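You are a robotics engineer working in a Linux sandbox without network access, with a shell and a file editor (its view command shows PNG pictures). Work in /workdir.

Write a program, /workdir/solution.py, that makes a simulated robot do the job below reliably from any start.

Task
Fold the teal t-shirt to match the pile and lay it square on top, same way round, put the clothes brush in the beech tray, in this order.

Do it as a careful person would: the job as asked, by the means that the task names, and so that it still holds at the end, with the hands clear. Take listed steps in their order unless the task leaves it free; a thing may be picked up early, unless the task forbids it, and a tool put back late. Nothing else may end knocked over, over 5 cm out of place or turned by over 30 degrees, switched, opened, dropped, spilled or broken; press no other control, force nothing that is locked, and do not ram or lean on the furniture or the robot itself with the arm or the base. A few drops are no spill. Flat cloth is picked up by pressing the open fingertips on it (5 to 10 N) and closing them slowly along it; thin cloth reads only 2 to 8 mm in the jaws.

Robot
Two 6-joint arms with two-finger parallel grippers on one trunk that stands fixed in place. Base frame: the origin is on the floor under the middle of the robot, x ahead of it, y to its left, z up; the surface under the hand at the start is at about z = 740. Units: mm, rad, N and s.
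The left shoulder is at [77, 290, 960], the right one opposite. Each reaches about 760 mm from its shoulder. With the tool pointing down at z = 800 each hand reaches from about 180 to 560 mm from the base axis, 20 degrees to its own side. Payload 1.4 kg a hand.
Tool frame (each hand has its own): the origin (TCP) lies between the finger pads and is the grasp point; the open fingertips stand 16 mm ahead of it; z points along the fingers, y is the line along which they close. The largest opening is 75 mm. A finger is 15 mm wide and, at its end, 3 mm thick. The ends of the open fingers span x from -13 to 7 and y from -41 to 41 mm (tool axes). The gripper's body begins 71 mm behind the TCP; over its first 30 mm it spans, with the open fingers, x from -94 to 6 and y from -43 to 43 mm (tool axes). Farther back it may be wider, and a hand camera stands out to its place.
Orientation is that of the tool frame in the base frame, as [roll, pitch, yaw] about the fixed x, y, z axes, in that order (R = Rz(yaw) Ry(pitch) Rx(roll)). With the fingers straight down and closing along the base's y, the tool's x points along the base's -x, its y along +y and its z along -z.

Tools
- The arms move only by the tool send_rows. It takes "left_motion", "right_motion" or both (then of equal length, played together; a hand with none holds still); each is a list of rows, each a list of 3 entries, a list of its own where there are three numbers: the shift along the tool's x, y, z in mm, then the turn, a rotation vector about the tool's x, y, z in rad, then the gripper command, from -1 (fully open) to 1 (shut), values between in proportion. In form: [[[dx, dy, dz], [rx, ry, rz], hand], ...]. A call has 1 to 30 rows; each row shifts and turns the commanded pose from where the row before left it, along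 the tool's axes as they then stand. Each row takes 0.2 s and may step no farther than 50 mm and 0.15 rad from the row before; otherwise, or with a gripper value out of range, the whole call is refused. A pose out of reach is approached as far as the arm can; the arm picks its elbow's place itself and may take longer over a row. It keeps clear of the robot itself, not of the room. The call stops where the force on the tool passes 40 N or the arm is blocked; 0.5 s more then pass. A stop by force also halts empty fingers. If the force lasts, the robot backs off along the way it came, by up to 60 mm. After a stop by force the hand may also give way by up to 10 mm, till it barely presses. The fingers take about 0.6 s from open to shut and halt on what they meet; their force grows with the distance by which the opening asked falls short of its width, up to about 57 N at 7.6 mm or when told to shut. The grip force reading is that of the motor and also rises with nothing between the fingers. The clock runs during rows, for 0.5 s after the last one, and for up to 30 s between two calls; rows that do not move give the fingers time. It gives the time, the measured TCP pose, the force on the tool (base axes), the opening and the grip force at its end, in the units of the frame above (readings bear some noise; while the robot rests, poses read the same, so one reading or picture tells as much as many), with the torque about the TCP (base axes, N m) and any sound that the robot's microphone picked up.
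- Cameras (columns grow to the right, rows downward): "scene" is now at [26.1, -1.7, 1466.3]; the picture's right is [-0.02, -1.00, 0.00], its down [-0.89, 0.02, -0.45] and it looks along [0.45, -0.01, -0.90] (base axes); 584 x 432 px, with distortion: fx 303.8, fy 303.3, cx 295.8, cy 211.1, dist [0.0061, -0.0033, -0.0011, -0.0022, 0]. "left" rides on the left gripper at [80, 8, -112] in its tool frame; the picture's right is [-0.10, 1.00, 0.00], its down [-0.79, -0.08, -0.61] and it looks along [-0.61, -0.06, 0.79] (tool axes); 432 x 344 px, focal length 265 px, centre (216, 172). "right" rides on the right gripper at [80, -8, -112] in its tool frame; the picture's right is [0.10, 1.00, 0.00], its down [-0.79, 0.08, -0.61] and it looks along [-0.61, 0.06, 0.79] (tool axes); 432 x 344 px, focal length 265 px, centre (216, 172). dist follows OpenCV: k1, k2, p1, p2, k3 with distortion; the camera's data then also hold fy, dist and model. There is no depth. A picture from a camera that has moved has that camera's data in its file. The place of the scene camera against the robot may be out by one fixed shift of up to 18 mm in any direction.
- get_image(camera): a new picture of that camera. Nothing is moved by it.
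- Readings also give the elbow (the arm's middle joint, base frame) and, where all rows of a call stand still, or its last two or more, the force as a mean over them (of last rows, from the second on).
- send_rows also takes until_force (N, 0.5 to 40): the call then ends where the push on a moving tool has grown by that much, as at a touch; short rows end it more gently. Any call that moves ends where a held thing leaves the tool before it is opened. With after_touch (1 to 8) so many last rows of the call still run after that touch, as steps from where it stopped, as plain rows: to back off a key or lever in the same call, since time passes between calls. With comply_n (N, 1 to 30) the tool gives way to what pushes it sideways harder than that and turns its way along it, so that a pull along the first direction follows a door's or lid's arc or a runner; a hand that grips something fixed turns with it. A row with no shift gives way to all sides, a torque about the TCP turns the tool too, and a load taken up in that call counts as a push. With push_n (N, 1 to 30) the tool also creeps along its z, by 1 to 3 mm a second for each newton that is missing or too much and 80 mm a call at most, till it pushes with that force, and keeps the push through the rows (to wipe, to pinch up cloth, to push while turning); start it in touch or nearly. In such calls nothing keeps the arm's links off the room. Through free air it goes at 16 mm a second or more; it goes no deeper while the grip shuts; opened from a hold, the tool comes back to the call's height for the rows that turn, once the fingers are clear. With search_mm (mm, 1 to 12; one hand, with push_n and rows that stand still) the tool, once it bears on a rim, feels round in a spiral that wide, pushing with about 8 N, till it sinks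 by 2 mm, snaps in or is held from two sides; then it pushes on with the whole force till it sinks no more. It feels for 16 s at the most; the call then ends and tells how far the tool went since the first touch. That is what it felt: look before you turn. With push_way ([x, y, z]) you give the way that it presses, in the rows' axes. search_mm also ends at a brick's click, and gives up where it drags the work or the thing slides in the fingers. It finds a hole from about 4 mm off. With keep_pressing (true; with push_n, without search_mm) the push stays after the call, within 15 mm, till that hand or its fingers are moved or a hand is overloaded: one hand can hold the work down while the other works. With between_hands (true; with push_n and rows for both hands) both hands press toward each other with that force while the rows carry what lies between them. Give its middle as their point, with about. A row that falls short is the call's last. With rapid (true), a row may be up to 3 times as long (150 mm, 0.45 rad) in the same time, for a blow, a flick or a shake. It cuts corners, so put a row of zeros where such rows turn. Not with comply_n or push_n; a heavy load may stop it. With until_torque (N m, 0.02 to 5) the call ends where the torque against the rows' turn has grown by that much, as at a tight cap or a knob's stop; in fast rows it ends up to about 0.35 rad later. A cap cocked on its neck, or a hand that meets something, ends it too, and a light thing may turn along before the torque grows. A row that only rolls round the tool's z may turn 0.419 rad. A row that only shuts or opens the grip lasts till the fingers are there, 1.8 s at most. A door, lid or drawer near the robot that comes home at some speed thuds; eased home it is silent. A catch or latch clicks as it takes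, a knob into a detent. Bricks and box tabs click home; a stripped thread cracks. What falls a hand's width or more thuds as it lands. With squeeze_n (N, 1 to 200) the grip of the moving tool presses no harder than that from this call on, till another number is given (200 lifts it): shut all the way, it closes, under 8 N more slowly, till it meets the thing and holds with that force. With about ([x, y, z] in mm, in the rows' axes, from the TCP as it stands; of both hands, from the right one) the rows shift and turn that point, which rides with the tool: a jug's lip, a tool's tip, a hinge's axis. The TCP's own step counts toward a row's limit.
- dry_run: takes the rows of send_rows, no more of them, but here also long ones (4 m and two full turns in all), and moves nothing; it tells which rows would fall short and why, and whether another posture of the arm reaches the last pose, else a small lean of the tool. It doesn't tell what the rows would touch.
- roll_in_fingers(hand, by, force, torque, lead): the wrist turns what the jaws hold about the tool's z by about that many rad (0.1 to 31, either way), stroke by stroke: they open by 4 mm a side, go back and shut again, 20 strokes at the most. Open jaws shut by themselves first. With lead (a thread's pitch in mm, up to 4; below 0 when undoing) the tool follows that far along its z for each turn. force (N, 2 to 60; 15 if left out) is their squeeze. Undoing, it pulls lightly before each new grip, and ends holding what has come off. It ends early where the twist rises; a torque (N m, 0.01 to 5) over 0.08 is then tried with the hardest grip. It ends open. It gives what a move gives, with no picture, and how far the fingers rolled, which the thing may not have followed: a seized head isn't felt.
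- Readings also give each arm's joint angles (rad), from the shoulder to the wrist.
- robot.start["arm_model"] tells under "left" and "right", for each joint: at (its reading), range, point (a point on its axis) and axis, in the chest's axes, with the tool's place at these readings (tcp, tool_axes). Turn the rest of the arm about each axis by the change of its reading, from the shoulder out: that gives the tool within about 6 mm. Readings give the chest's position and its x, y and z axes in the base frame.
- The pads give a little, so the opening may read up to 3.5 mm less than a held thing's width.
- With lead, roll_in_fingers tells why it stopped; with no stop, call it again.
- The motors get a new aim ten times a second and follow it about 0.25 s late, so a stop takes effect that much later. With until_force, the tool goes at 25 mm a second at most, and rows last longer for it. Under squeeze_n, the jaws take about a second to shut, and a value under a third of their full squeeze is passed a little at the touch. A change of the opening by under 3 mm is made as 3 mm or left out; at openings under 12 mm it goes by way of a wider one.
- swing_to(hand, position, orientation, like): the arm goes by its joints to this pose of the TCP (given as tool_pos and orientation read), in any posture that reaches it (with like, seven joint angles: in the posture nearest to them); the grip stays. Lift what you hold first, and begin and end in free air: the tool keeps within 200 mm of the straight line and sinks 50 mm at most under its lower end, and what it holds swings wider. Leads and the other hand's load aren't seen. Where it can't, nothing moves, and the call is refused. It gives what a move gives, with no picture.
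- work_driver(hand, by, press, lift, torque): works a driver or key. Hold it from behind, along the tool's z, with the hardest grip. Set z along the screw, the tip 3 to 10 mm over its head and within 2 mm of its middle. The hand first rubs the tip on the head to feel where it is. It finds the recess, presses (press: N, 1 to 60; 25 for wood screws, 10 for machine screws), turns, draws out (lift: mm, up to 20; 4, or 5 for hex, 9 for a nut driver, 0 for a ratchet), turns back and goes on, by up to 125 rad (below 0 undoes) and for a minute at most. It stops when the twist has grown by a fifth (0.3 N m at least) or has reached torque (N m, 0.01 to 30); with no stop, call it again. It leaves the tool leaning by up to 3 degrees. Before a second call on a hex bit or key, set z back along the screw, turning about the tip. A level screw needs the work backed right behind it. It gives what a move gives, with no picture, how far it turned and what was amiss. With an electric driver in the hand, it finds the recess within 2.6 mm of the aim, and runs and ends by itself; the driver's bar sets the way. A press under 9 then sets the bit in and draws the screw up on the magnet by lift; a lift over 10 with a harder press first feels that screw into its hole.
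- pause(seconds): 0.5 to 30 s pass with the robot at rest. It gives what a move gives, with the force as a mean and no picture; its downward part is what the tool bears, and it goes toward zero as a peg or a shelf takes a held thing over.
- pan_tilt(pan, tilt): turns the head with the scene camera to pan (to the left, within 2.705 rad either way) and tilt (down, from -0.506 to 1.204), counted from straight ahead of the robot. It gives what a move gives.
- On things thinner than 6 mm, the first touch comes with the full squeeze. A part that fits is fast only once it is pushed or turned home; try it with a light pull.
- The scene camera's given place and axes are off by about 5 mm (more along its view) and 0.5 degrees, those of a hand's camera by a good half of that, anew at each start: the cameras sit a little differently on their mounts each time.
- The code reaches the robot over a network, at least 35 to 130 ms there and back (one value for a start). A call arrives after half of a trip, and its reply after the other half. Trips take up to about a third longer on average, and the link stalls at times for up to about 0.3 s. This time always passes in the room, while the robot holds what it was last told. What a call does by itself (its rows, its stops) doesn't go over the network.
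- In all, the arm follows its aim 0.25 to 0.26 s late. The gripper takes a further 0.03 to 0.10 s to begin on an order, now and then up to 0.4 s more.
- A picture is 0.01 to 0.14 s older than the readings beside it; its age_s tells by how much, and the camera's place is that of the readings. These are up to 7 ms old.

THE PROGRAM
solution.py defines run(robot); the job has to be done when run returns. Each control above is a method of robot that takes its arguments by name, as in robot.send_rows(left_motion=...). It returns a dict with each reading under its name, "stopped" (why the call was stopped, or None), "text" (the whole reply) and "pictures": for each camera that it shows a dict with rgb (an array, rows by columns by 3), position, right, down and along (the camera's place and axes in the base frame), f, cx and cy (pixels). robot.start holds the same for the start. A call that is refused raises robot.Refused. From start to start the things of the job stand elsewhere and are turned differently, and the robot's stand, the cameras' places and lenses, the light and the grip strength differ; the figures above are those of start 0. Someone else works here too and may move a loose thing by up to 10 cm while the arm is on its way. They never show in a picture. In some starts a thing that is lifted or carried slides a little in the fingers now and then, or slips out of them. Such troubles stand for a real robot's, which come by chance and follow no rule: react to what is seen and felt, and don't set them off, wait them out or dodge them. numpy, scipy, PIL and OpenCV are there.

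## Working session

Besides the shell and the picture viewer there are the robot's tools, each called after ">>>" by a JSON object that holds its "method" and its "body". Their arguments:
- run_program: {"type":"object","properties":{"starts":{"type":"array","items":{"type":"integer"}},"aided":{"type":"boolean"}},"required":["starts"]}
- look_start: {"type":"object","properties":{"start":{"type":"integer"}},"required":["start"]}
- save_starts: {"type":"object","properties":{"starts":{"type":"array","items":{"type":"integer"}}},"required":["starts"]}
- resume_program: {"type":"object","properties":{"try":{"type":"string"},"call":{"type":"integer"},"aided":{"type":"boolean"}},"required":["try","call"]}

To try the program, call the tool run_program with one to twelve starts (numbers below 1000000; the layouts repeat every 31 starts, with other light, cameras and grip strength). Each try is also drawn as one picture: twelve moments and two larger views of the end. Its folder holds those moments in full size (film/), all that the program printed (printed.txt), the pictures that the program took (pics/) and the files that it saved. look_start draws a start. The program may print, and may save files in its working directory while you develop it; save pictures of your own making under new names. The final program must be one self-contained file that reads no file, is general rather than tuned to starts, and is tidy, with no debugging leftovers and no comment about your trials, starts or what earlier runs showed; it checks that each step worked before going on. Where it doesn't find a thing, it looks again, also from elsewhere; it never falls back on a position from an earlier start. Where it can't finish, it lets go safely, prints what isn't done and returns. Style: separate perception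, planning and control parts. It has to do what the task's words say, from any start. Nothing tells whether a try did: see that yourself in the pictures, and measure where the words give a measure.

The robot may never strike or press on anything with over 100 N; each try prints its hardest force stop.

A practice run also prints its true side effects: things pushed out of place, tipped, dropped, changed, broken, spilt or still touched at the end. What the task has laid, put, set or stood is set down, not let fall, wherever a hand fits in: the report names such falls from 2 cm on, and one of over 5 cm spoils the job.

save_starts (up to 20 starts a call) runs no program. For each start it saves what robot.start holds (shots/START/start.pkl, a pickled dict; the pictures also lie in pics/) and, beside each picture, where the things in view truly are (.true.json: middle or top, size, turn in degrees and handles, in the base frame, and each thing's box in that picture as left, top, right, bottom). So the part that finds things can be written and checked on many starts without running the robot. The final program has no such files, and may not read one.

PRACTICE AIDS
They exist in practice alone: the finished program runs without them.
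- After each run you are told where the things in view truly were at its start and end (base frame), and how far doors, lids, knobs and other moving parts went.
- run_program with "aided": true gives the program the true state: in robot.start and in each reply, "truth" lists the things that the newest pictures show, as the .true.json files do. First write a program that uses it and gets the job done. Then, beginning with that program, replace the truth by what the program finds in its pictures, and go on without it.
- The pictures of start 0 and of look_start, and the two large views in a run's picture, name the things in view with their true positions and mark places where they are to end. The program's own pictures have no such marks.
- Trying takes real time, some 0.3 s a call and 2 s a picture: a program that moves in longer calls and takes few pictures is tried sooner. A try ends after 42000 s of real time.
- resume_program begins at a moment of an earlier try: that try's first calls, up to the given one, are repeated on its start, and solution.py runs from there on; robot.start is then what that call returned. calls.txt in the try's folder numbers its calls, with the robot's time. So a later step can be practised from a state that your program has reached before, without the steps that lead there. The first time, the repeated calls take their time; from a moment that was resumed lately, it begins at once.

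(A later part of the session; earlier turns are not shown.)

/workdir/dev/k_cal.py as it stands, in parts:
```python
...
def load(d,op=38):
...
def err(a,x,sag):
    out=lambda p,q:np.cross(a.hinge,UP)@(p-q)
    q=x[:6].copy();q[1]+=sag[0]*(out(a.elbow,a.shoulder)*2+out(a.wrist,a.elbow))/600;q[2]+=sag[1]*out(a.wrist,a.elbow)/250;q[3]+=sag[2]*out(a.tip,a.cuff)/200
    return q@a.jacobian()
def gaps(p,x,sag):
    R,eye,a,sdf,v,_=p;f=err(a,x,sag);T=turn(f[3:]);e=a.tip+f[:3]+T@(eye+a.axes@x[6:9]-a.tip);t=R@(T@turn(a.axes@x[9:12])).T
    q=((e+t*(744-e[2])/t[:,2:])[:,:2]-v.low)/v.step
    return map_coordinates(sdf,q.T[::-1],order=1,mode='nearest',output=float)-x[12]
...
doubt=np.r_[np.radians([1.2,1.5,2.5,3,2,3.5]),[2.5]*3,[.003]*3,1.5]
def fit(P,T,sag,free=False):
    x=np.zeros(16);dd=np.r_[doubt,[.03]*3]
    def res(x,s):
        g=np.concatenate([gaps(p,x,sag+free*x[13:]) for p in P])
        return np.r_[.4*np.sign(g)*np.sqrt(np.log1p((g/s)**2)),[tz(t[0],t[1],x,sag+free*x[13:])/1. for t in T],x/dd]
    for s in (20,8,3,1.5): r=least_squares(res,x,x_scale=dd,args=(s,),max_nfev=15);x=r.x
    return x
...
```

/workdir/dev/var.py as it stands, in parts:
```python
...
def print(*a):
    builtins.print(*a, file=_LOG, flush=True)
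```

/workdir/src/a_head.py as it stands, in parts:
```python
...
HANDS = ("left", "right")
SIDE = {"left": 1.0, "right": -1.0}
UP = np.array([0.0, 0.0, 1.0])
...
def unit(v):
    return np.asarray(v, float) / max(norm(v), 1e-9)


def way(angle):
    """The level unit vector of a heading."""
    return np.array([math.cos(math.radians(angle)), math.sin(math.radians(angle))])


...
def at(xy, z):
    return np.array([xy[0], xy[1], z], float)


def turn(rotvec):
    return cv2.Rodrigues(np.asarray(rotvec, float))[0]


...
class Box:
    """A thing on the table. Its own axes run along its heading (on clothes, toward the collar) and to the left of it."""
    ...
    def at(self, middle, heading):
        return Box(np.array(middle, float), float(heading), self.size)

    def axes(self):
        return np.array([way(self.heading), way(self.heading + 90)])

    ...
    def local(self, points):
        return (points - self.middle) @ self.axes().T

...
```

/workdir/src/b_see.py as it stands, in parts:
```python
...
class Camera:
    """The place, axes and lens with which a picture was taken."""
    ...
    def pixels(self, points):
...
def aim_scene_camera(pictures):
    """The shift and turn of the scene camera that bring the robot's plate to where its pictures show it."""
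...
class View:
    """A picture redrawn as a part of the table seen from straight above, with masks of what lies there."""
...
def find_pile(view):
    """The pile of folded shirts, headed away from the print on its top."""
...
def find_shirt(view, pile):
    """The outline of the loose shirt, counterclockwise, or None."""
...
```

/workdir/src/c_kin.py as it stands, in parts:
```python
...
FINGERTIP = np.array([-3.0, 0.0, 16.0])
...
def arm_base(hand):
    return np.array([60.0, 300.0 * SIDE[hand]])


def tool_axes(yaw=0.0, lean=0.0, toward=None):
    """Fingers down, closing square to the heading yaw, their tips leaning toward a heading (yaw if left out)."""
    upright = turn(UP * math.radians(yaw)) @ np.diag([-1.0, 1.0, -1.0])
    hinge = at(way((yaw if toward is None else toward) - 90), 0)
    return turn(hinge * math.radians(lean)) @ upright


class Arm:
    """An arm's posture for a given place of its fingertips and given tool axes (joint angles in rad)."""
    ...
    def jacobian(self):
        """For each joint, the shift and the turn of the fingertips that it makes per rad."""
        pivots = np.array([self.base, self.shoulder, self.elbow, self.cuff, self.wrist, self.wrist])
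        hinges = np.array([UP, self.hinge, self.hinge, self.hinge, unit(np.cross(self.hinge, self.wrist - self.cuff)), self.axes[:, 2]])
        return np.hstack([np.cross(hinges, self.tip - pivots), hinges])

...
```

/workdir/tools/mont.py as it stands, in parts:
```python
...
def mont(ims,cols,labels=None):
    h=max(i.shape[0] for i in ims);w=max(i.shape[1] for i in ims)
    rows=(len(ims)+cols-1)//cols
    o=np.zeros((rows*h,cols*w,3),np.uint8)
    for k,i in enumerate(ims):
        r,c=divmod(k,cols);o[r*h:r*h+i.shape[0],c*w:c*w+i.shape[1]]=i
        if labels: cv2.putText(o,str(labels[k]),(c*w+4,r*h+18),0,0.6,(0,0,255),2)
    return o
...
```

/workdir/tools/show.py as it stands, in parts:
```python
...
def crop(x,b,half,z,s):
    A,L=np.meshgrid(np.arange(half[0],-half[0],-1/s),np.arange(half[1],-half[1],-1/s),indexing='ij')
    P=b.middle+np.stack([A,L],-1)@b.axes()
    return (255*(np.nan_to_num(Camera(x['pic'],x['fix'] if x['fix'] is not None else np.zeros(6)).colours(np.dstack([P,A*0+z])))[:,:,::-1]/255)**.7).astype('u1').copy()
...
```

View /workdir/v/a.png

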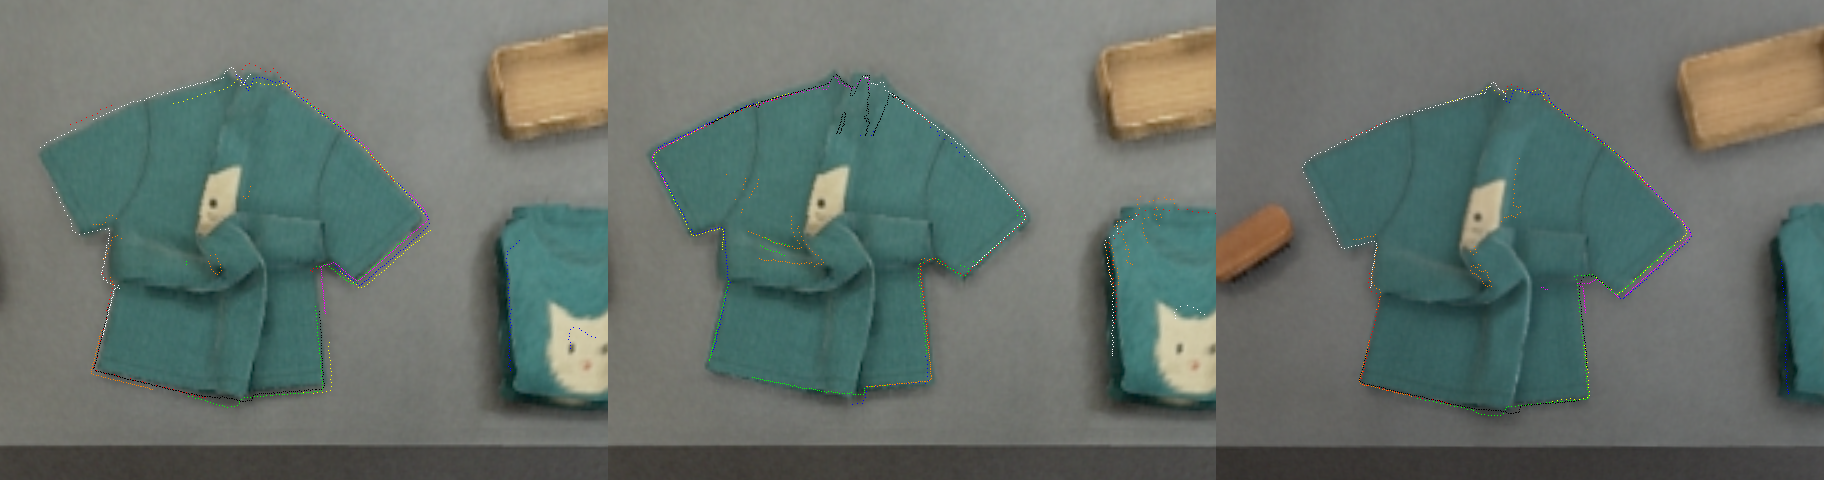

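```bash
cd /workdir && cat > /tmp/k3.py <<'E'
import sys; sys.path.insert(0,'/workdir/dev')
from k_cal import *
import k_cal
KEY={'right':[((286,165,743),0,0),((536,182,745),2,45),((400,-320,746),90,10),((385,-311,800),20,60),((630,-330,760),0,25)],
     'left':[((630,155,743),0,23),((340,211,745),-13,28),((202,-248,800),-80,20),((300,-70,746),-75,25),((285,530,752),80,0)]}
def tiperr(h,x): return np.array([err(Arm(h,np.array(p,float),tool_axes(y,l)),x,x[13:])[:3] for p,y,l in KEY[h]])
def pseudo(h): return [(h,(at(arm_base(h)+r*way(-20*SIDE[h]),739.3),tool_axes(-20*SIDE[h]))) for r in (240,340,440)]
if __name__=='__main__':
  k_cal.doubt[:6]=np.radians([1.2,3,3,3.5,2,3.5]);k_cal.doubt[12]=.3
  for k in (4,0,12,1):
    d=f'runs/035_start{k}';P=load(d);T=pickle.load(open(d+'/touch.pkl','rb'))
    for h in HANDS:
        Th=[t for t in T if t[0]==h];Q=[p for i,p in enumerate(P[h]) if i!=6]
        x=fit(Q,Th,np.zeros(3),True)
        print(k,h[0],np.degrees(x[:6]),x[6:9],np.degrees(x[9:12]),x[12:13],'sag',np.degrees(x[13:]),'mad',np.array([np.median(abs(gaps(p,x,x[13:]))) for p in Q]))
        print('   down',*[err(Arm(h,*t[1]),x,x[13:])[:3] for t in pseudo(h)])
        E=tiperr(h,x);print('   key ',*E.round())
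        for sub in ((0,),(0,5),(0,4,5),(0,1,4,5),(0,1,2,4,5)):
            y=fit([P[h][i] for i in sub],pseudo(h),np.zeros(3),True);print('     ',sub,*(tiperr(h,y)-E).round().astype(int))
E
time python3 /tmp/k3.py
```

```text
4 l [ 0.6 -5.5  5.7 -4.4  1.4 -0.5] [-0.   1.4 -9.4] [ 0.  -0.2 -0. ] [-0.7] sag [ 3.2 -2.3  0.6] mad [1.2 1.2 1.  1.5 1.5 4.2 4. ]
   down [-1.4 -2.1  2. ] [ 1.2 -1.9  1.2] [ 5.2 -2.3 -2. ]
   key  [ 9. -1. -0.] [-3. -1. 10.] [ 3. -8.  0.] [ 0. -1.  8.] [2. 0. 2.]
      (0,) [ 6 -9  8] [ 21 -10   0] [-5 -9  7] [  6 -18   1] [14 12  0]
      (0, 5) [ 2 -6  6] [15 -7 -1] [-4 -4  5] [  4 -12   1] [13 12  1]
      (0, 4, 5) [ 2 -6  6] [ 4 -4  0] [-4 -4  5] [-1 -5  2] [6 3 1]
      (0, 1, 4, 5) [-1 -4  5] [-1 -2 -1] [-4  0  4] [-3 -1  1] [2 0 1]
      (0, 1, 2, 4, 5) [ 0 -1  4] [-2  0 -1] [-1  0  4] [-1  0  1] [1 0 1]
4 r [-1.6  2.1 -4.   4.8 -1.2  0.6] [-3.6 -6.6  3.2] [0.2 0.2 0.1] [0.7] sag [-0.4  1.8  1.7] mad [ 3.7  1.9 15.  10.3  2.1  1.6  1.5]
   down [-2.4 -3.7  1.4] [-4.9 -7.6  0.1] [ -8.3 -11.8  -1.3]
   key  [  1. -19.  -3.] [ -2. -27. -18.] [-9. -6. -2.] [ -2.  -5. -15.] [-18. -11. -11.]
      (0,) [-1 -5  2] [1 1 3] [-22  -2  -1] [-17   4   1] [-8  0  1]
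      (0, 5) [ 0 -5  1] [ 2 -1  2] [-14  -2  -1] [-10   1   0] [-5 -2  1]
      (0, 4, 5) [-1 -3  2] [0 0 8] [ 0 -1 -1] [  0  -1 -10] [2 0 3]
      (0, 1, 4, 5) [-6  2  2] [-6  8  8] [-1  4  0] [-2  4 -7] [3 8 3]
      (0, 1, 2, 4, 5) [-1  5  2] [-2  4  4] [-5  2  1] [-11   5   0] [-1  4  3]
0 l [ 0.4 -1.9  0.9 -2.   1.   1.5] [ 1.6  4.9 -7.1] [-0.1 -0.  -0. ] [0.3] sag [0.6 1.  1.3] mad [1.2 1.1 1.3 3.9 1.2 4.4 2. ]
   down [ 3.4 -1.8  1.4] [ 2.8 -0.9  1.6] [ 3.3 -0.4  1. ]
   key  [1. 1. 1.] [-1. -0.  4.] [ 2. -1.  1.] [-0.  1.  4.] [2. 2. 2.]
      (0,) [ 3 -4  1] [ 6 -2 -1] [-2 -4  1] [ 3 -7 -1] [ 2  2 -1]
      (0, 5) [ 1  9 -1] [ 6  3 -2] [8 2 0] [ 8  0 -1] [0 8 0]
      (0, 4, 5) [ 1  8 -1] [-1  5 -1] [ 8  2 -1] [5 3 0] [-4  2  0]
      (0, 1, 4, 5) [ 2  5 -1] [2 2 1] [ 6  0 -1] [5 0 0] [-2  2  0]
      (0, 1, 2, 4, 5) [ 0  4 -1] [0 2 0] [ 4  2 -1] [2 2 0] [-2  1  0]
0 r [ 0.  -1.6  1.6 -0.5  1.4 -2. ] [-3.1 -1.7 -0.1] [ 0.2 -0.1  0. ] [0.9] sag [ 0.8 -0.4  1.3] mad [0.6 0.8 7.2 3.4 1.2 1.  1.4]
   down [-0.7 -6.3  1.4] [-0.2 -6.   1.5] [ 0.9 -5.6  0.9]
   key  [ 4. -3. -0.] [ 1. -7.  0.] [-2. -4.  2.] [-7. -3. -2.] [-4. -5.  0.]
      (0,) [2 0 0] [4 1 3] [ 7 -2 -1] [11 -5  3] [ 6 -3  1]
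      (0, 5) [ 4 -1  0] [ 5 -3  0] [ 9 -3  0] [10 -6  0] [ 4 -5  0]
      (0, 4, 5) [ 4 -2 -1] [ 5 -3  0] [ 7 -3  0] [ 9 -6  1] [ 3 -5  0]
      (0, 1, 4, 5) [ 2 -2 -1] [ 1 -4 -3] [ 1 -1  0] [ 2 -2  0] [-1 -3 -2]
      (0, 1, 2, 4, 5) [ 2 -1 -1] [ 2 -3 -3] [ 2 -1  0] [ 3 -2  1] [-1 -3 -1]
12 l [-0.5 -4.5  4.8 -4.3 -0.3 -4.6] [ 2.3 -0.9 -2.4] [-0.1  0.  -0. ] [-0.] sag [ 2.3 -1.4  0.8] mad [1.1 2.6 1.5 2.1 0.7 1.2 0.6]
   down [-1.3 -4.   1.2] [ 0.2 -5.4  0.9] [ 3.3 -7.4 -1.2]
   key  [ 7. -9.  1.] [-4. -4.  8.] [-5. -9.  1.] [-5. -3.  6.] [ 5. -0.  1.]
      (0,) [4 6 4] [11 -1 -1] [7 0 4] [ 9 -5  0] [3 8 1]
      (0, 5) [0 0 3] [11 -3 -1] [ 0 -1  3] [ 4 -6  0] [7 8 1]
      (0, 4, 5) [0 1 2] [ 4 -1  1] [1 1 2] [ 2 -1  1] [2 3 1]
      (0, 1, 4, 5) [-2  1  1] [1 0 0] [0 2 1] [-1  1  1] [0 0 1]
      (0, 1, 2, 4, 5) [0 1 0] [ 2 -1  2] [1 1 0] [1 0 2] [0 1 2]
12 r [-0.6 -0.5 -1.5  1.   1.2 -0.6] [-2.4 -5.  -2.6] [ 0.2 -0.   0. ] [0.9] sag [0.2 2.4 0.9] mad [ 0.7  0.6 12.2  6.6  1.5  1.   1. ]
   down [ 1.4 -6.9  2.4] [-1.2 -9.   1.9] [ -3.  -10.9   0.7]
   key  [  5. -10.  -1.] [  1. -17.  -9.] [-4. -8.  2.] [-1. -7. -2.] [-11. -10.  -5.]
      (0,) [ 4 -2  1] [7 0 8] [-1 -3 -2] [-2 -3 -4] [ 5 -5  3]
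      (0, 5) [ 4 -1  0] [ 5 -2  5] [ 2 -3 -1] [-2 -2 -6] [ 4 -5  1]
      (0, 4, 5) [ 1  0 -1] [3 1 4] [ 1 -1 -1] [-1 -1 -5] [ 4 -2  1]
      (0, 1, 4, 5) [-1 -1 -1] [0 0 2] [-4  0 -1] [-8  2 -5] [0 0 0]
      (0, 1, 2, 4, 5) [-2 -1 -2] [0 2 2] [-3  1 -1] [-6  2 -4] [1 1 0]
1 l [-0.9 -2.1  2.1 -1.7 -2.4 -1.6] [ 0.5  1.7 -2.4] [-0.2 -0.  -0. ] [0.6] sag [ 1.  -0.7  0.9] mad [1.4 1.1 0.7 2.3 0.7 5.8 0.8]
   down [1.7 2.3 1.3] [2.  0.5 1.6] [ 3.  -1.6  1.1]
   key  [ 3. -3.  3.] [-1.  2.  4.] [-2. -4.  3.] [-1.  0.  4.] [-0.  2.  1.]
      (0,) [ 5 11  0] [9 3 0] [12  0  0] [11  0  0] [-1  7  0]
      (0, 5) [ 3  8 -1] [8 1 0] [8 1 0] [ 8 -1  0] [1 7 0]
      (0, 4, 5) [ 4 10 -2] [7 3 2] [10  1 -1] [9 2 1] [-2  6  0]
      (0, 1, 4, 5) [ 4  5 -1] [8 0 2] [ 7 -2 -1] [ 7 -3  1] [1 5 0]
      (0, 1, 2, 4, 5) [ 0  6 -3] [2 2 1] [ 5  2 -3] [3 2 0] [-2  1  0]
1 r [ 1.5 -5.1  4.2 -5.1  0.3  0.3] [ 2.8  1.2 -3.8] [-0.1 -0.2 -0. ] [-0.5] sag [ 2.9 -0.9 -0.9] mad [1.4 1.  1.7 7.5 1.7 1.4 1.8]
   down [3.3 7.2 2.3] [2.8 9.8 1.5] [ 4.  13.  -1.8]
   key  [-4. 18. -4.] [-4. 23.  1.] [7. 8. 5.] [ 1.  8. 22.] [12. 14.  3.]
      (0,) [ 6 -1  7] [ 6 -6  9] [13 -3 -1] [13 -7 -7] [ 6 -7  5]
      (0, 5) [14 -1  6] [ 12 -15   3] [15 -6  1] [ 10 -10  -5] [  2 -15   4]
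      (0, 4, 5) [13 -1  6] [ 10 -14   0] [ 4 -6  1] [ 0 -7  0] [ -3 -14   3]
      (0, 1, 4, 5) [10 -2  6] [  8 -13   0] [ 0 -5  1] [-3 -5 -1] [ -6 -11   3]
      (0, 1, 2, 4, 5) [ 5 -1  4] [ 3 -6  1] [ 2 -2  1] [ 1 -3  0] [-3 -5  2]
real	0m45.696s
user	1m13.403s
sys	0m0.316s
```

```bash
cd /workdir && cat > /tmp/k4.py <<'E'
import sys; sys.path.insert(0,'/workdir/dev')
from k_cal import *
import glob
print(sorted(glob.glob('runs/035_start4/film/*')))
D=pickle.load(open('runs/033_start4/data.pkl','rb'));S=[x for x in D if x['cam']=='scene'];print([(x['n'],x['tag']) for x in S[:4]])
fix=S[2]['fix'];ims=[]
for x in S[1:3]:
    x['fix']=fix;ims.append(crop(x,Box(np.array([450.,0]),0,0),(300,380),744,.8))
ims.append(np.clip(128+3*(ims[1].astype(int)-ims[0]),0,255).astype('u1'))
cv2.imwrite('v/a.png',mont(ims,3))
E
python3 /tmp/k4.py
```

```text
['runs/035_start4/film/00_0s.png', 'runs/035_start4/film/01_4s.png', 'runs/035_start4/film/02_15s.png', 'runs/035_start4/film/03_23s.png', 'runs/035_start4/film/04_33s.png', 'runs/035_start4/film/05_44s.png', 'runs/035_start4/film/06_59s.png', 'runs/035_start4/film/07_70s.png', 'runs/035_start4/film/08_85s.png', 'runs/035_start4/film/09_90s.png', 'runs/035_start4/film/10_104s.png', 'runs/035_start4/film/11_111s.png']
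[(1, 'survey'), (3, 'survey'), (14, 'survey'), (25, 'fetch_pile>see_shirt')]
```

View /workdir/v/a.png

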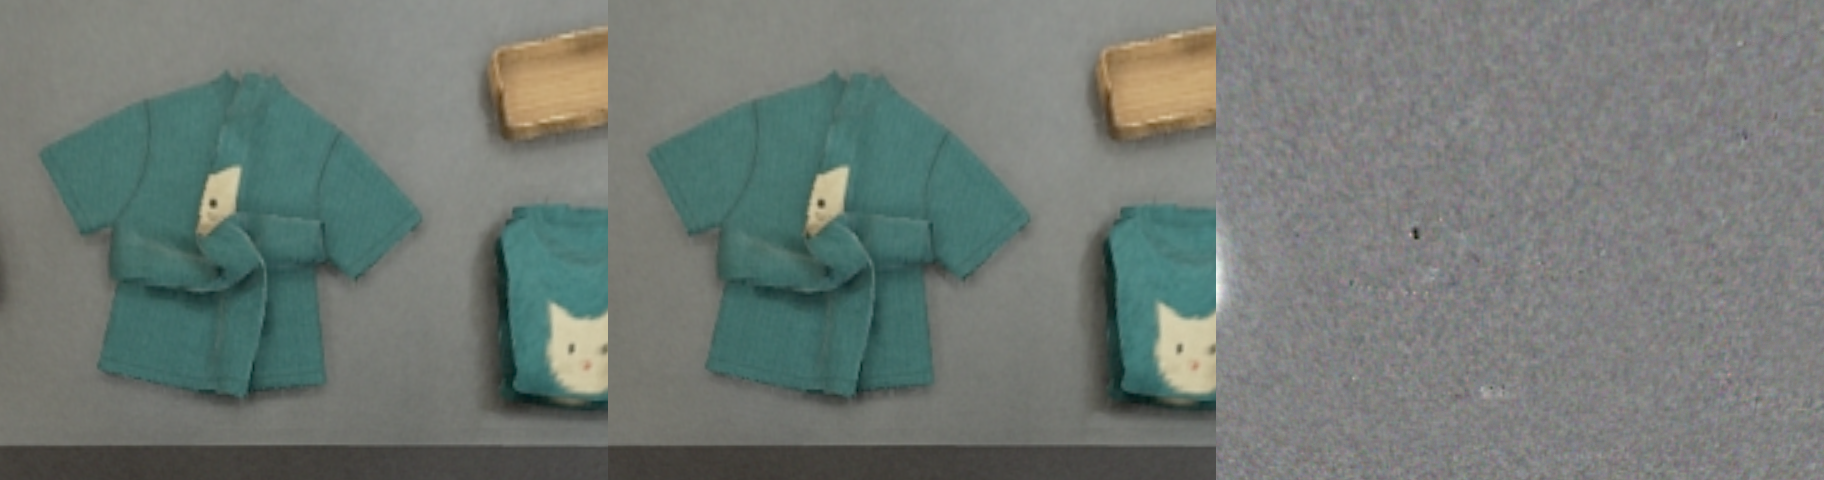

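```bash
cd /workdir && cat > /tmp/k4.py <<'E'
import sys; sys.path.insert(0,'/workdir/dev')
from k_cal import *
D=pickle.load(open('runs/035_start4/data.pkl','rb'));fix=aim_scene_camera([D[0]['pic'],D[1]['pic']]);print(fix[:3],np.degrees(fix[3:]))
D[1]['fix']=fix;b=Box(np.array([450.,0]),0,0);s=.8;im=crop(D[1],b,(250,380),744,s)
v=View(Camera(D[1]['pic'],fix));o=find_shirt(v,find_pile(v))
cv2.polylines(im,[np.round((np.array([250,380])-b.local(o))*s)[:,::-1].astype('i4')],True,(0,0,255))
R=[x for x in D if x['cam']=='right'];L=[x for x in D if x['cam']=='left']
print([(k,v) for k,v in R[0]['pic'].items() if k!='rgb']);print([(k,v) for k,v in L[0]['pic'].items() if k!='rgb'])
for x in R[:4]:
    t,A=x['poses']['right'];tcp=t-A@FINGERTIP;print(t.round(),A.T@(x['pic']['position']-tcp),100*A.T@x['pic']['along'],x['pic']['age_s'])
pad=lambda a:np.pad(a,((0,56),(0,0),(0,0)))
cv2.imwrite('v/a.png',np.hstack([im,pad(R[2]['pic']['rgb'][:,:,::-1]),pad(R[3]['pic']['rgb'][:,:,::-1])]))
E
python3 /tmp/k4.py
```

```text
[-1.  -5.  -1.3] [-0.4 -0.   0.1]
[('position', array([ 306.6,  -54.4, 1095.8])), ('right', array([-0.8,  0.6, -0. ])), ('down', array([0.3, 0.5, 0.8])), ('along', array([ 0.5,  0.6, -0.6])), ('f', 264.6), ('cx', 216.0), ('cy', 172.0), ('age_s', 0.027)]
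[('position', array([ 310.7,  180.5, 1116.7])), ('right', array([0.5, 0.8, 0. ])), ('down', array([ 0.6, -0.4,  0.7])), ('along', array([ 0.6, -0.4, -0.7])), ('f', 264.6), ('cx', 216.0), ('cy', 172.0), ('age_s', 0.023)]
[ 383.   33. 1000.] [  80.2   -6.7 -109.9] [-60.6   5.9  79.4] 0.027
[474. -81. 938.] [  79.6   -7.2 -111. ] [-60.9   5.9  79.1] 0.033
[460. -66. 939.] [  79.5   -7.3 -111. ] [-61.    5.8  79.1] 0.054
[495. -94. 832.] [  79.6   -7.2 -111.1] [-60.9   6.   79.1] 0.025
```

View /workdir/v/a.png

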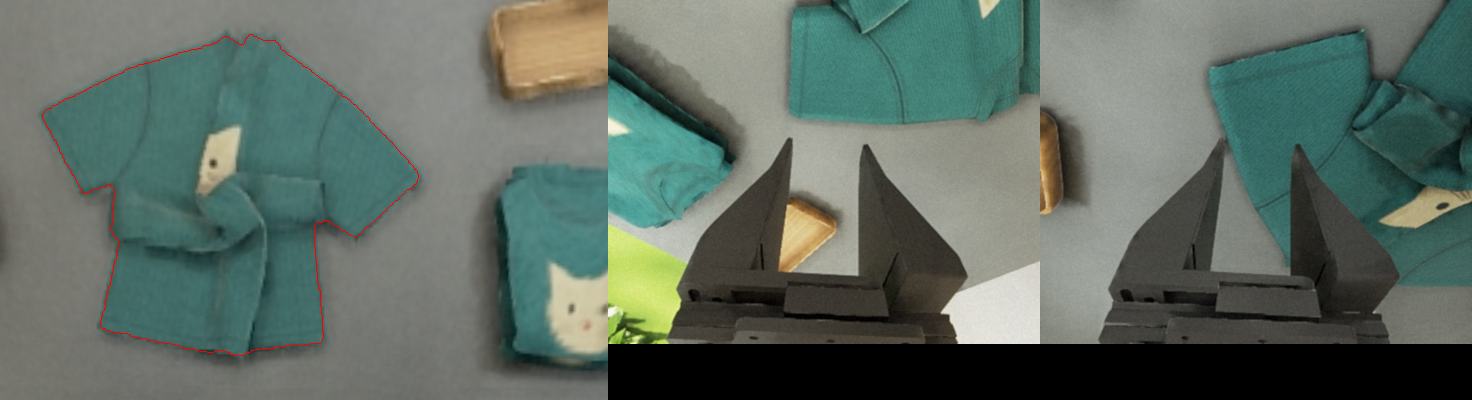

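```bash
cd /workdir && cat > /tmp/k5.py <<'E'
import sys; sys.path.insert(0,'/workdir/dev')
from k_cal import *
def terms(a,h):
    J=a.jacobian();out=lambda p,q:np.cross(a.hinge,UP)@(p-q);d=np.radians;I=np.eye(6)
    rot=lambda w,p:np.r_[np.cross(w,a.tip-p),w]
    com=a.tcp+a.axes@[-30,0,-100];grav=lambda j:np.cross(J[j,3:],com-a.wrist)[2]/70
    return dict(off=J*d([1.2,3,3,3.5,2,3.5])[:,None],
      sag=.03*np.array([J[1]*(out(a.elbow,a.shoulder)*2+out(a.wrist,a.elbow))/600,J[2]*out(a.wrist,a.elbow)/250,J[3]*out(a.tip,a.cuff)/200]),
      base=6*I[:3],tilt=.01*np.array([rot(I[0,:3],a.base),rot(I[1,:3],a.base)]),
      yawgain=.03*J[:1]*a.main_joints[0],gain=.03*J[1:]*np.array([a.lift-.8,a.bend-1.6,a.nod-.7,a.sway,a.roll])[:,None],
      wsag=.02*np.array([J[4]*grav(4),J[5]*grav(5)]))
def fit2(P,T,h,names):
    M=lambda a:np.vstack([terms(a,h)[n] for n in names]);Ms=[M(p[2]) for p in P];Mt=[M(Arm(h,*t[1])) for t in T]
    def g(p,m,x):
        R,eye,a,sdf,v,_=p;f=x[7:]@m;Tn=turn(f[3:]);e=a.tip+f[:3]+Tn@(eye+a.axes@x[:3]*2-a.tip);t=R@(Tn@turn(a.axes@x[3:6]*.003)).T
        q=((e+t*(744-e[2])/t[:,2:])[:,:2]-v.low)/v.step
        return map_coordinates(sdf,q.T[::-1],order=1,mode='nearest',output=float)-1.5-x[6]*.5
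    def tz(t,m,x):
        f=x[7:]@m;A=turn(f[3:])@t[1][1];return t[1][0][2]+f[2]+min(A[2,0]*10,A[2,0]*-5)-740
    def res(x,s):
        G=np.concatenate([g(p,m,x) for p,m in zip(P,Ms)])
        return np.r_[.3*np.sign(G)*np.sqrt(np.log1p((G/s)**2)),[tz(t,m,x) for t,m in zip(T,Mt)],x]
    x=np.zeros(7+len(Ms[0]))
    for s in (20,8,3,1.5): r=least_squares(res,x,args=(s,),max_nfev=20);x=r.x
    return x,r.cost,np.array([np.median(abs(g(p,m,x))) for p,m in zip(P,Ms)])
if __name__=='__main__':
  for k in (4,0,12,1):
    d=f'runs/035_start{k}';P=load(d);T=pickle.load(open(d+'/touch.pkl','rb'))
    for h in HANDS:
        Th=[t for t in T if t[0]==h];Q=[p for i,p in enumerate(P[h]) if i!=6];s=f'{k}{h[0]}'
        x,c0,mad=fit2(Q,Th,h,['off','sag']);print(s,round(c0),mad)
        for n in ('base','tilt','yawgain','gain','wsag'):
            x,c,mad=fit2(Q,Th,h,['off','sag',n]);print('    ',n,round(c-c0),x[16:],mad)
E
time OMP_NUM_THREADS=1 python3 /tmp/k5.py
```

```text
4l 151 [1.9 1.3 1.5 1.7 1.7 5.4 3.8]
     base -4 [-0.9  0.8  0. ] [2.9 1.2 2.2 1.4 1.5 2.5 4.2]
     tilt -6 [-1.6  0.4] [2.9 1.  1.3 1.  1.9 6.6 4. ]
     yawgain -4 [0.6] [2.4 1.5 1.4 0.9 1.9 2.2 3.9]
     gain -13 [1.5 1.1 0.9 0.6 0. ] [1.5 1.5 1.1 0.8 1.5 7.8 4.3]
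     wsag 0 [-0. -0.] [1.9 1.3 1.6 1.7 1.7 5.4 3.8]
4r 112 [ 2.5  3.  11.8  7.4  2.7  1.1  1.1]
     base -14 [1.7 0.1 0.1] [1.3 5.  8.1 5.  3.  0.9 0.5]
     tilt -3 [ 1.  -2.1] [2.1 3.9 6.9 4.3 3.3 1.2 1. ]
     yawgain -7 [-0.8] [3.1 6.9 2.9 0.9 4.2 1.  1.4]
     gain -7 [-0.7 -0.9 -0.1  0.2 -0.4] [ 1.4  2.9 12.2  7.   2.9  1.1  0.6]
     wsag 0 [ 0.2 -0.1] [ 2.3  3.5 11.8  7.2  2.8  1.1  1.1]
0l 138 [1.2 1.1 1.4 4.2 1.7 2.2 1.6]
     base -5 [0.9 0.  0.1] [1.  0.6 0.8 4.6 1.8 1.7 1.7]
     tilt -4 [-0.3 -1.8] [1.1 1.1 0.9 3.5 1.6 1.1 1.6]
     yawgain -3 [-0.4] [1.2 0.6 1.5 4.5 1.9 1.7 1.9]
     gain -7 [ 0.3  0.7 -0.1  0.4 -0.1] [0.9 0.6 0.8 5.1 1.6 1.7 2.5]
     wsag 0 [-0.3  0. ] [1.2 1.2 1.2 4.3 1.6 2.1 1.7]
0r 76 [0.8 0.9 5.1 3.  1.2 0.8 1.6]
     base -3 [ 1.  -0.  -0.1] [1.1 1.5 1.8 0.8 0.8 1.3 2.1]
     tilt -3 [ 0.4 -1.7] [1.1 0.9 2.7 1.7 0.9 0.8 2.8]
     yawgain -3 [-0.4] [0.7 0.9 3.2 1.9 1.3 0.6 2.9]
     gain -2 [ 0.6  0.2 -0.1 -0.3  0.1] [0.5 0.9 4.5 2.2 1.3 0.7 1.5]
     wsag 0 [-0.1 -0. ] [0.8 0.9 5.  3.1 1.2 0.8 1.7]
12l 94 [1.5 2.5 1.2 1.6 0.9 1.3 0.6]
     base -4 [-0.9  0.6 -0.2] [1.2 1.  0.9 2.8 0.7 1.3 1. ]
     tilt 0 [-0.3  0.2] [1.3 2.3 1.1 1.8 0.9 1.5 0.6]
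     yawgain 0 [0.1] [1.6 2.4 1.3 1.9 0.8 1.2 0.6]
     gain -1 [ 0.5  0.2  0.2 -0.2  0.1] [1.5 2.8 1.1 1.4 0.9 1.4 0.6]
     wsag -1 [ 0.8 -0. ] [1.5 2.1 1.2 1.1 0.9 1.2 0.6]
12r 77 [0.7 0.5 9.4 6.  1.4 0.8 0.8]
     base -14 [ 2.2  0.1 -0.5] [0.9 1.2 3.  1.2 0.7 1.7 0.8]
     tilt -4 [ 0.9 -1.7] [0.8 0.6 7.4 4.5 1.1 0.8 1.1]
     yawgain -6 [-0.5] [0.7 0.5 7.7 4.8 1.  0.8 1.2]
     gain -2 [ 0.5  0.1 -0.1  0.8 -0.1] [0.7 0.7 9.2 5.8 1.5 0.9 0.8]
     wsag 0 [-0.2  0. ] [0.8 0.5 9.2 6.1 1.5 0.8 0.8]
1l 93 [1.1 1.1 0.8 2.3 0.7 3.6 0.8]
     base -3 [ 0.8 -0.4 -0.3] [1.1 0.8 0.9 0.9 0.9 2.3 0.9]
     tilt -4 [-0.8 -1.7] [1.  1.3 0.8 1.7 0.7 2.4 0.9]
     yawgain -7 [-0.6] [1.  0.6 0.7 0.6 0.8 2.2 0.8]
     gain 0 [0.1 0.2 0.1 0.1 0. ] [1.1 1.3 0.7 2.  0.8 3.5 0.8]
     wsag 0 [0.2 0. ] [1.1 1.1 0.8 2.1 0.8 3.8 0.7]
1r 97 [2.4 1.2 1.4 5.3 2.3 1.  6.5]
     base -17 [-1.8 -0.6 -0.3] [2.3 1.1 1.1 6.6 0.9 1.6 0.8]
     tilt -1 [0.1 0.8] [2.1 1.2 1.1 5.1 2.3 1.1 7.2]
     yawgain -10 [1.3] [5.6 1.9 1.6 0.9 1.5 1.  1.9]
     gain -12 [ 1.6  0.8  0.2 -0.8  0.2] [1.3 1.1 2.  9.1 1.3 1.5 0.9]
     wsag 0 [ 0.6 -0. ] [2.1 1.2 1.2 5.  2.6 1.1 6.9]
real	0m21.722s
user	0m21.074s
sys	0m0.343s
```

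```bash
cd /workdir && cat > /tmp/k6.py <<'E'
import sys; sys.path.insert(0,'/tmp')
import k5
from k5 import *
old=k5.terms
def terms(a,h):
    t=old(a,h);I=np.eye(6);Z=np.zeros((3,3));J=a.jacobian();ahead=np.cross(a.hinge,UP)
    t.update(BASE=30*I[:3],trot=.06*np.c_[Z,a.axes.T],tshift=10*np.c_[a.axes.T,Z],brot=.06*I[3:],arot=.06*np.c_[Z,[ahead,a.hinge,UP]],ashift=10*np.c_[[ahead,a.hinge,UP],Z],small=t['off']/8,
      links=6*np.c_[[unit(a.elbow-a.shoulder),unit(a.cuff-a.elbow),unit(a.wrist-a.cuff)],Z])
    return t
k5.terms=terms
for k in (4,0,12,1):
    d=f'runs/035_start{k}';P=load(d);T=pickle.load(open(d+'/touch.pkl','rb'))
    P2=load(f'runs/034_start{k}',75) if k!=1 else {h:[] for h in HANDS}
    for h in HANDS:
        Th=[t for t in T if t[0]==h];Q=[p for i,p in enumerate(P[h]) if i!=6]+[p for p in P2[h] if len(p[0])>20];print(k,h,len(Q),end=' ')
        for n in ('off','off sag','off sag ashift','off sag tshift','off sag links','small sag trot tshift base','small sag brot base','small sag arot ashift base','off sag BASE tilt gain yawgain tshift links','off BASE','off sag BASE'):
            x,c,mad=fit2(Q,Th,h,n.split());print(round(c),end=' ')
        print(x[:7],x[7:13]*[1.2,3,3,3.5,2,3.5],x[13:16]*1.7,x[16:]*30)
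E
time OMP_NUM_THREADS=1 python3 /tmp/k6.py
```

```text
4 left 19 374 331 328 327 322 349 339 332 304 347 328 [-0.   0.5 -4.5 -0.5 -2.1 -0.1 -2.9] [ 0.8 -5.6  2.5 -3.6  1.6 -0.4] [ 3.1 -0.2  0.4] [-1.7  0.4 -5.2]
4 right 19 243 225 213 222 223 233 228 215 189 216 202 [ 0.9 -1.5  1.1  0.8 -0.2  0.3  1.3] [-0.2  0.7 -0.6  5.2 -2.   1.2] [ 0.8 -1.1  1.2] [20.2 -8.7  1.2]
0 left 19 306 290 289 287 288 290 295 294 271 292 281 [ 1.4  1.6 -2.  -1.3 -1.5 -0.3 -0.4] [ 0.5 -2.8  2.9 -1.5  1.5  1.8] [ 1.4 -1.   0.9] [6.2 1.2 0.5]
0 right 19 151 143 138 143 138 132 139 136 119 140 132 [-0.3  0.4 -0.1  1.1 -1.6 -0.1  1. ] [-0.1 -2.7  3.7  0.1  1.2 -2. ] [ 1.5 -2.3  1.2] [ 7.5  2.1 -0.9]
12 left 18 247 219 215 215 212 236 256 235 199 222 212 [ 0.6 -0.3 -1.4 -0.6 -0.4 -0.  -0.1] [-0.2 -4.6  4.  -4.9 -0.1 -4.6] [ 2.2 -0.6  0.5] [-5.4  2.7 -1.2]
12 right 19 180 172 165 170 164 155 155 149 130 153 141 [ 1.2 -0.7 -0.6  0.8 -1.5  0.1  0.7] [-0.1 -3.4  4.2  1.5  1.3 -0. ] [ 2.1 -2.3  0.9] [13.4  1.6 -1.1]
1 left 7 100 93 93 92 93 94 99 95 83 94 89 [ 1.5  0.7 -1.7 -0.3 -0.5 -0.1  0.6] [-0.6 -4.1  4.  -1.7 -2.2 -1.4] [ 1.8 -1.4  0.6] [ 5.5 -2.5 -2.8]
1 right 7 119 97 84 90 92 96 94 83 67 88 77 [ 0.9  0.5 -1.3 -0.1 -0.1 -0.1 -0.1] [ 0.5 -4.4  1.  -5.5 -0.3 -0.5] [ 2.6  1.1 -1. ] [-11.8  -3.4  -1.7]
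real	1m19.334s
user	1m17.529s
sys	0m0.498s
```

```bash
cd /workdir && cat > /tmp/k7.py <<'E'
import sys; sys.path.insert(0,'/workdir/dev')
from k_cal import *
ims=[]
for k in (4,0,12,1):
    D=pickle.load(open(f'runs/035_start{k}/data.pkl','rb'))
    for h in HANDS:
        X=[x for x in D if x['cam']==h];m=np.median([x['pic']['rgb'] for x in X],0).astype('u1')
        t,A=X[-1]['poses'][h];c=Camera(X[-1]['pic']);tcp=t-A@FINGERTIP
        im=cv2.resize(m[115:175,160:280,::-1],None,fx=3,fy=3,interpolation=cv2.INTER_CUBIC)
        for y in (-19,-22,19,22):
            for x in (-8,7):
                p=c.pixels(tcp+A@[x,y,16]);cv2.circle(im,tuple(np.round((p-(160,115)+.5)*3).astype(int).tolist()),1,(0,0,255),-1)
        ims.append(im)
cv2.imwrite('v/a.png',mont(ims,4))
E
python3 /tmp/k7.py
```

```text
(no output)
```

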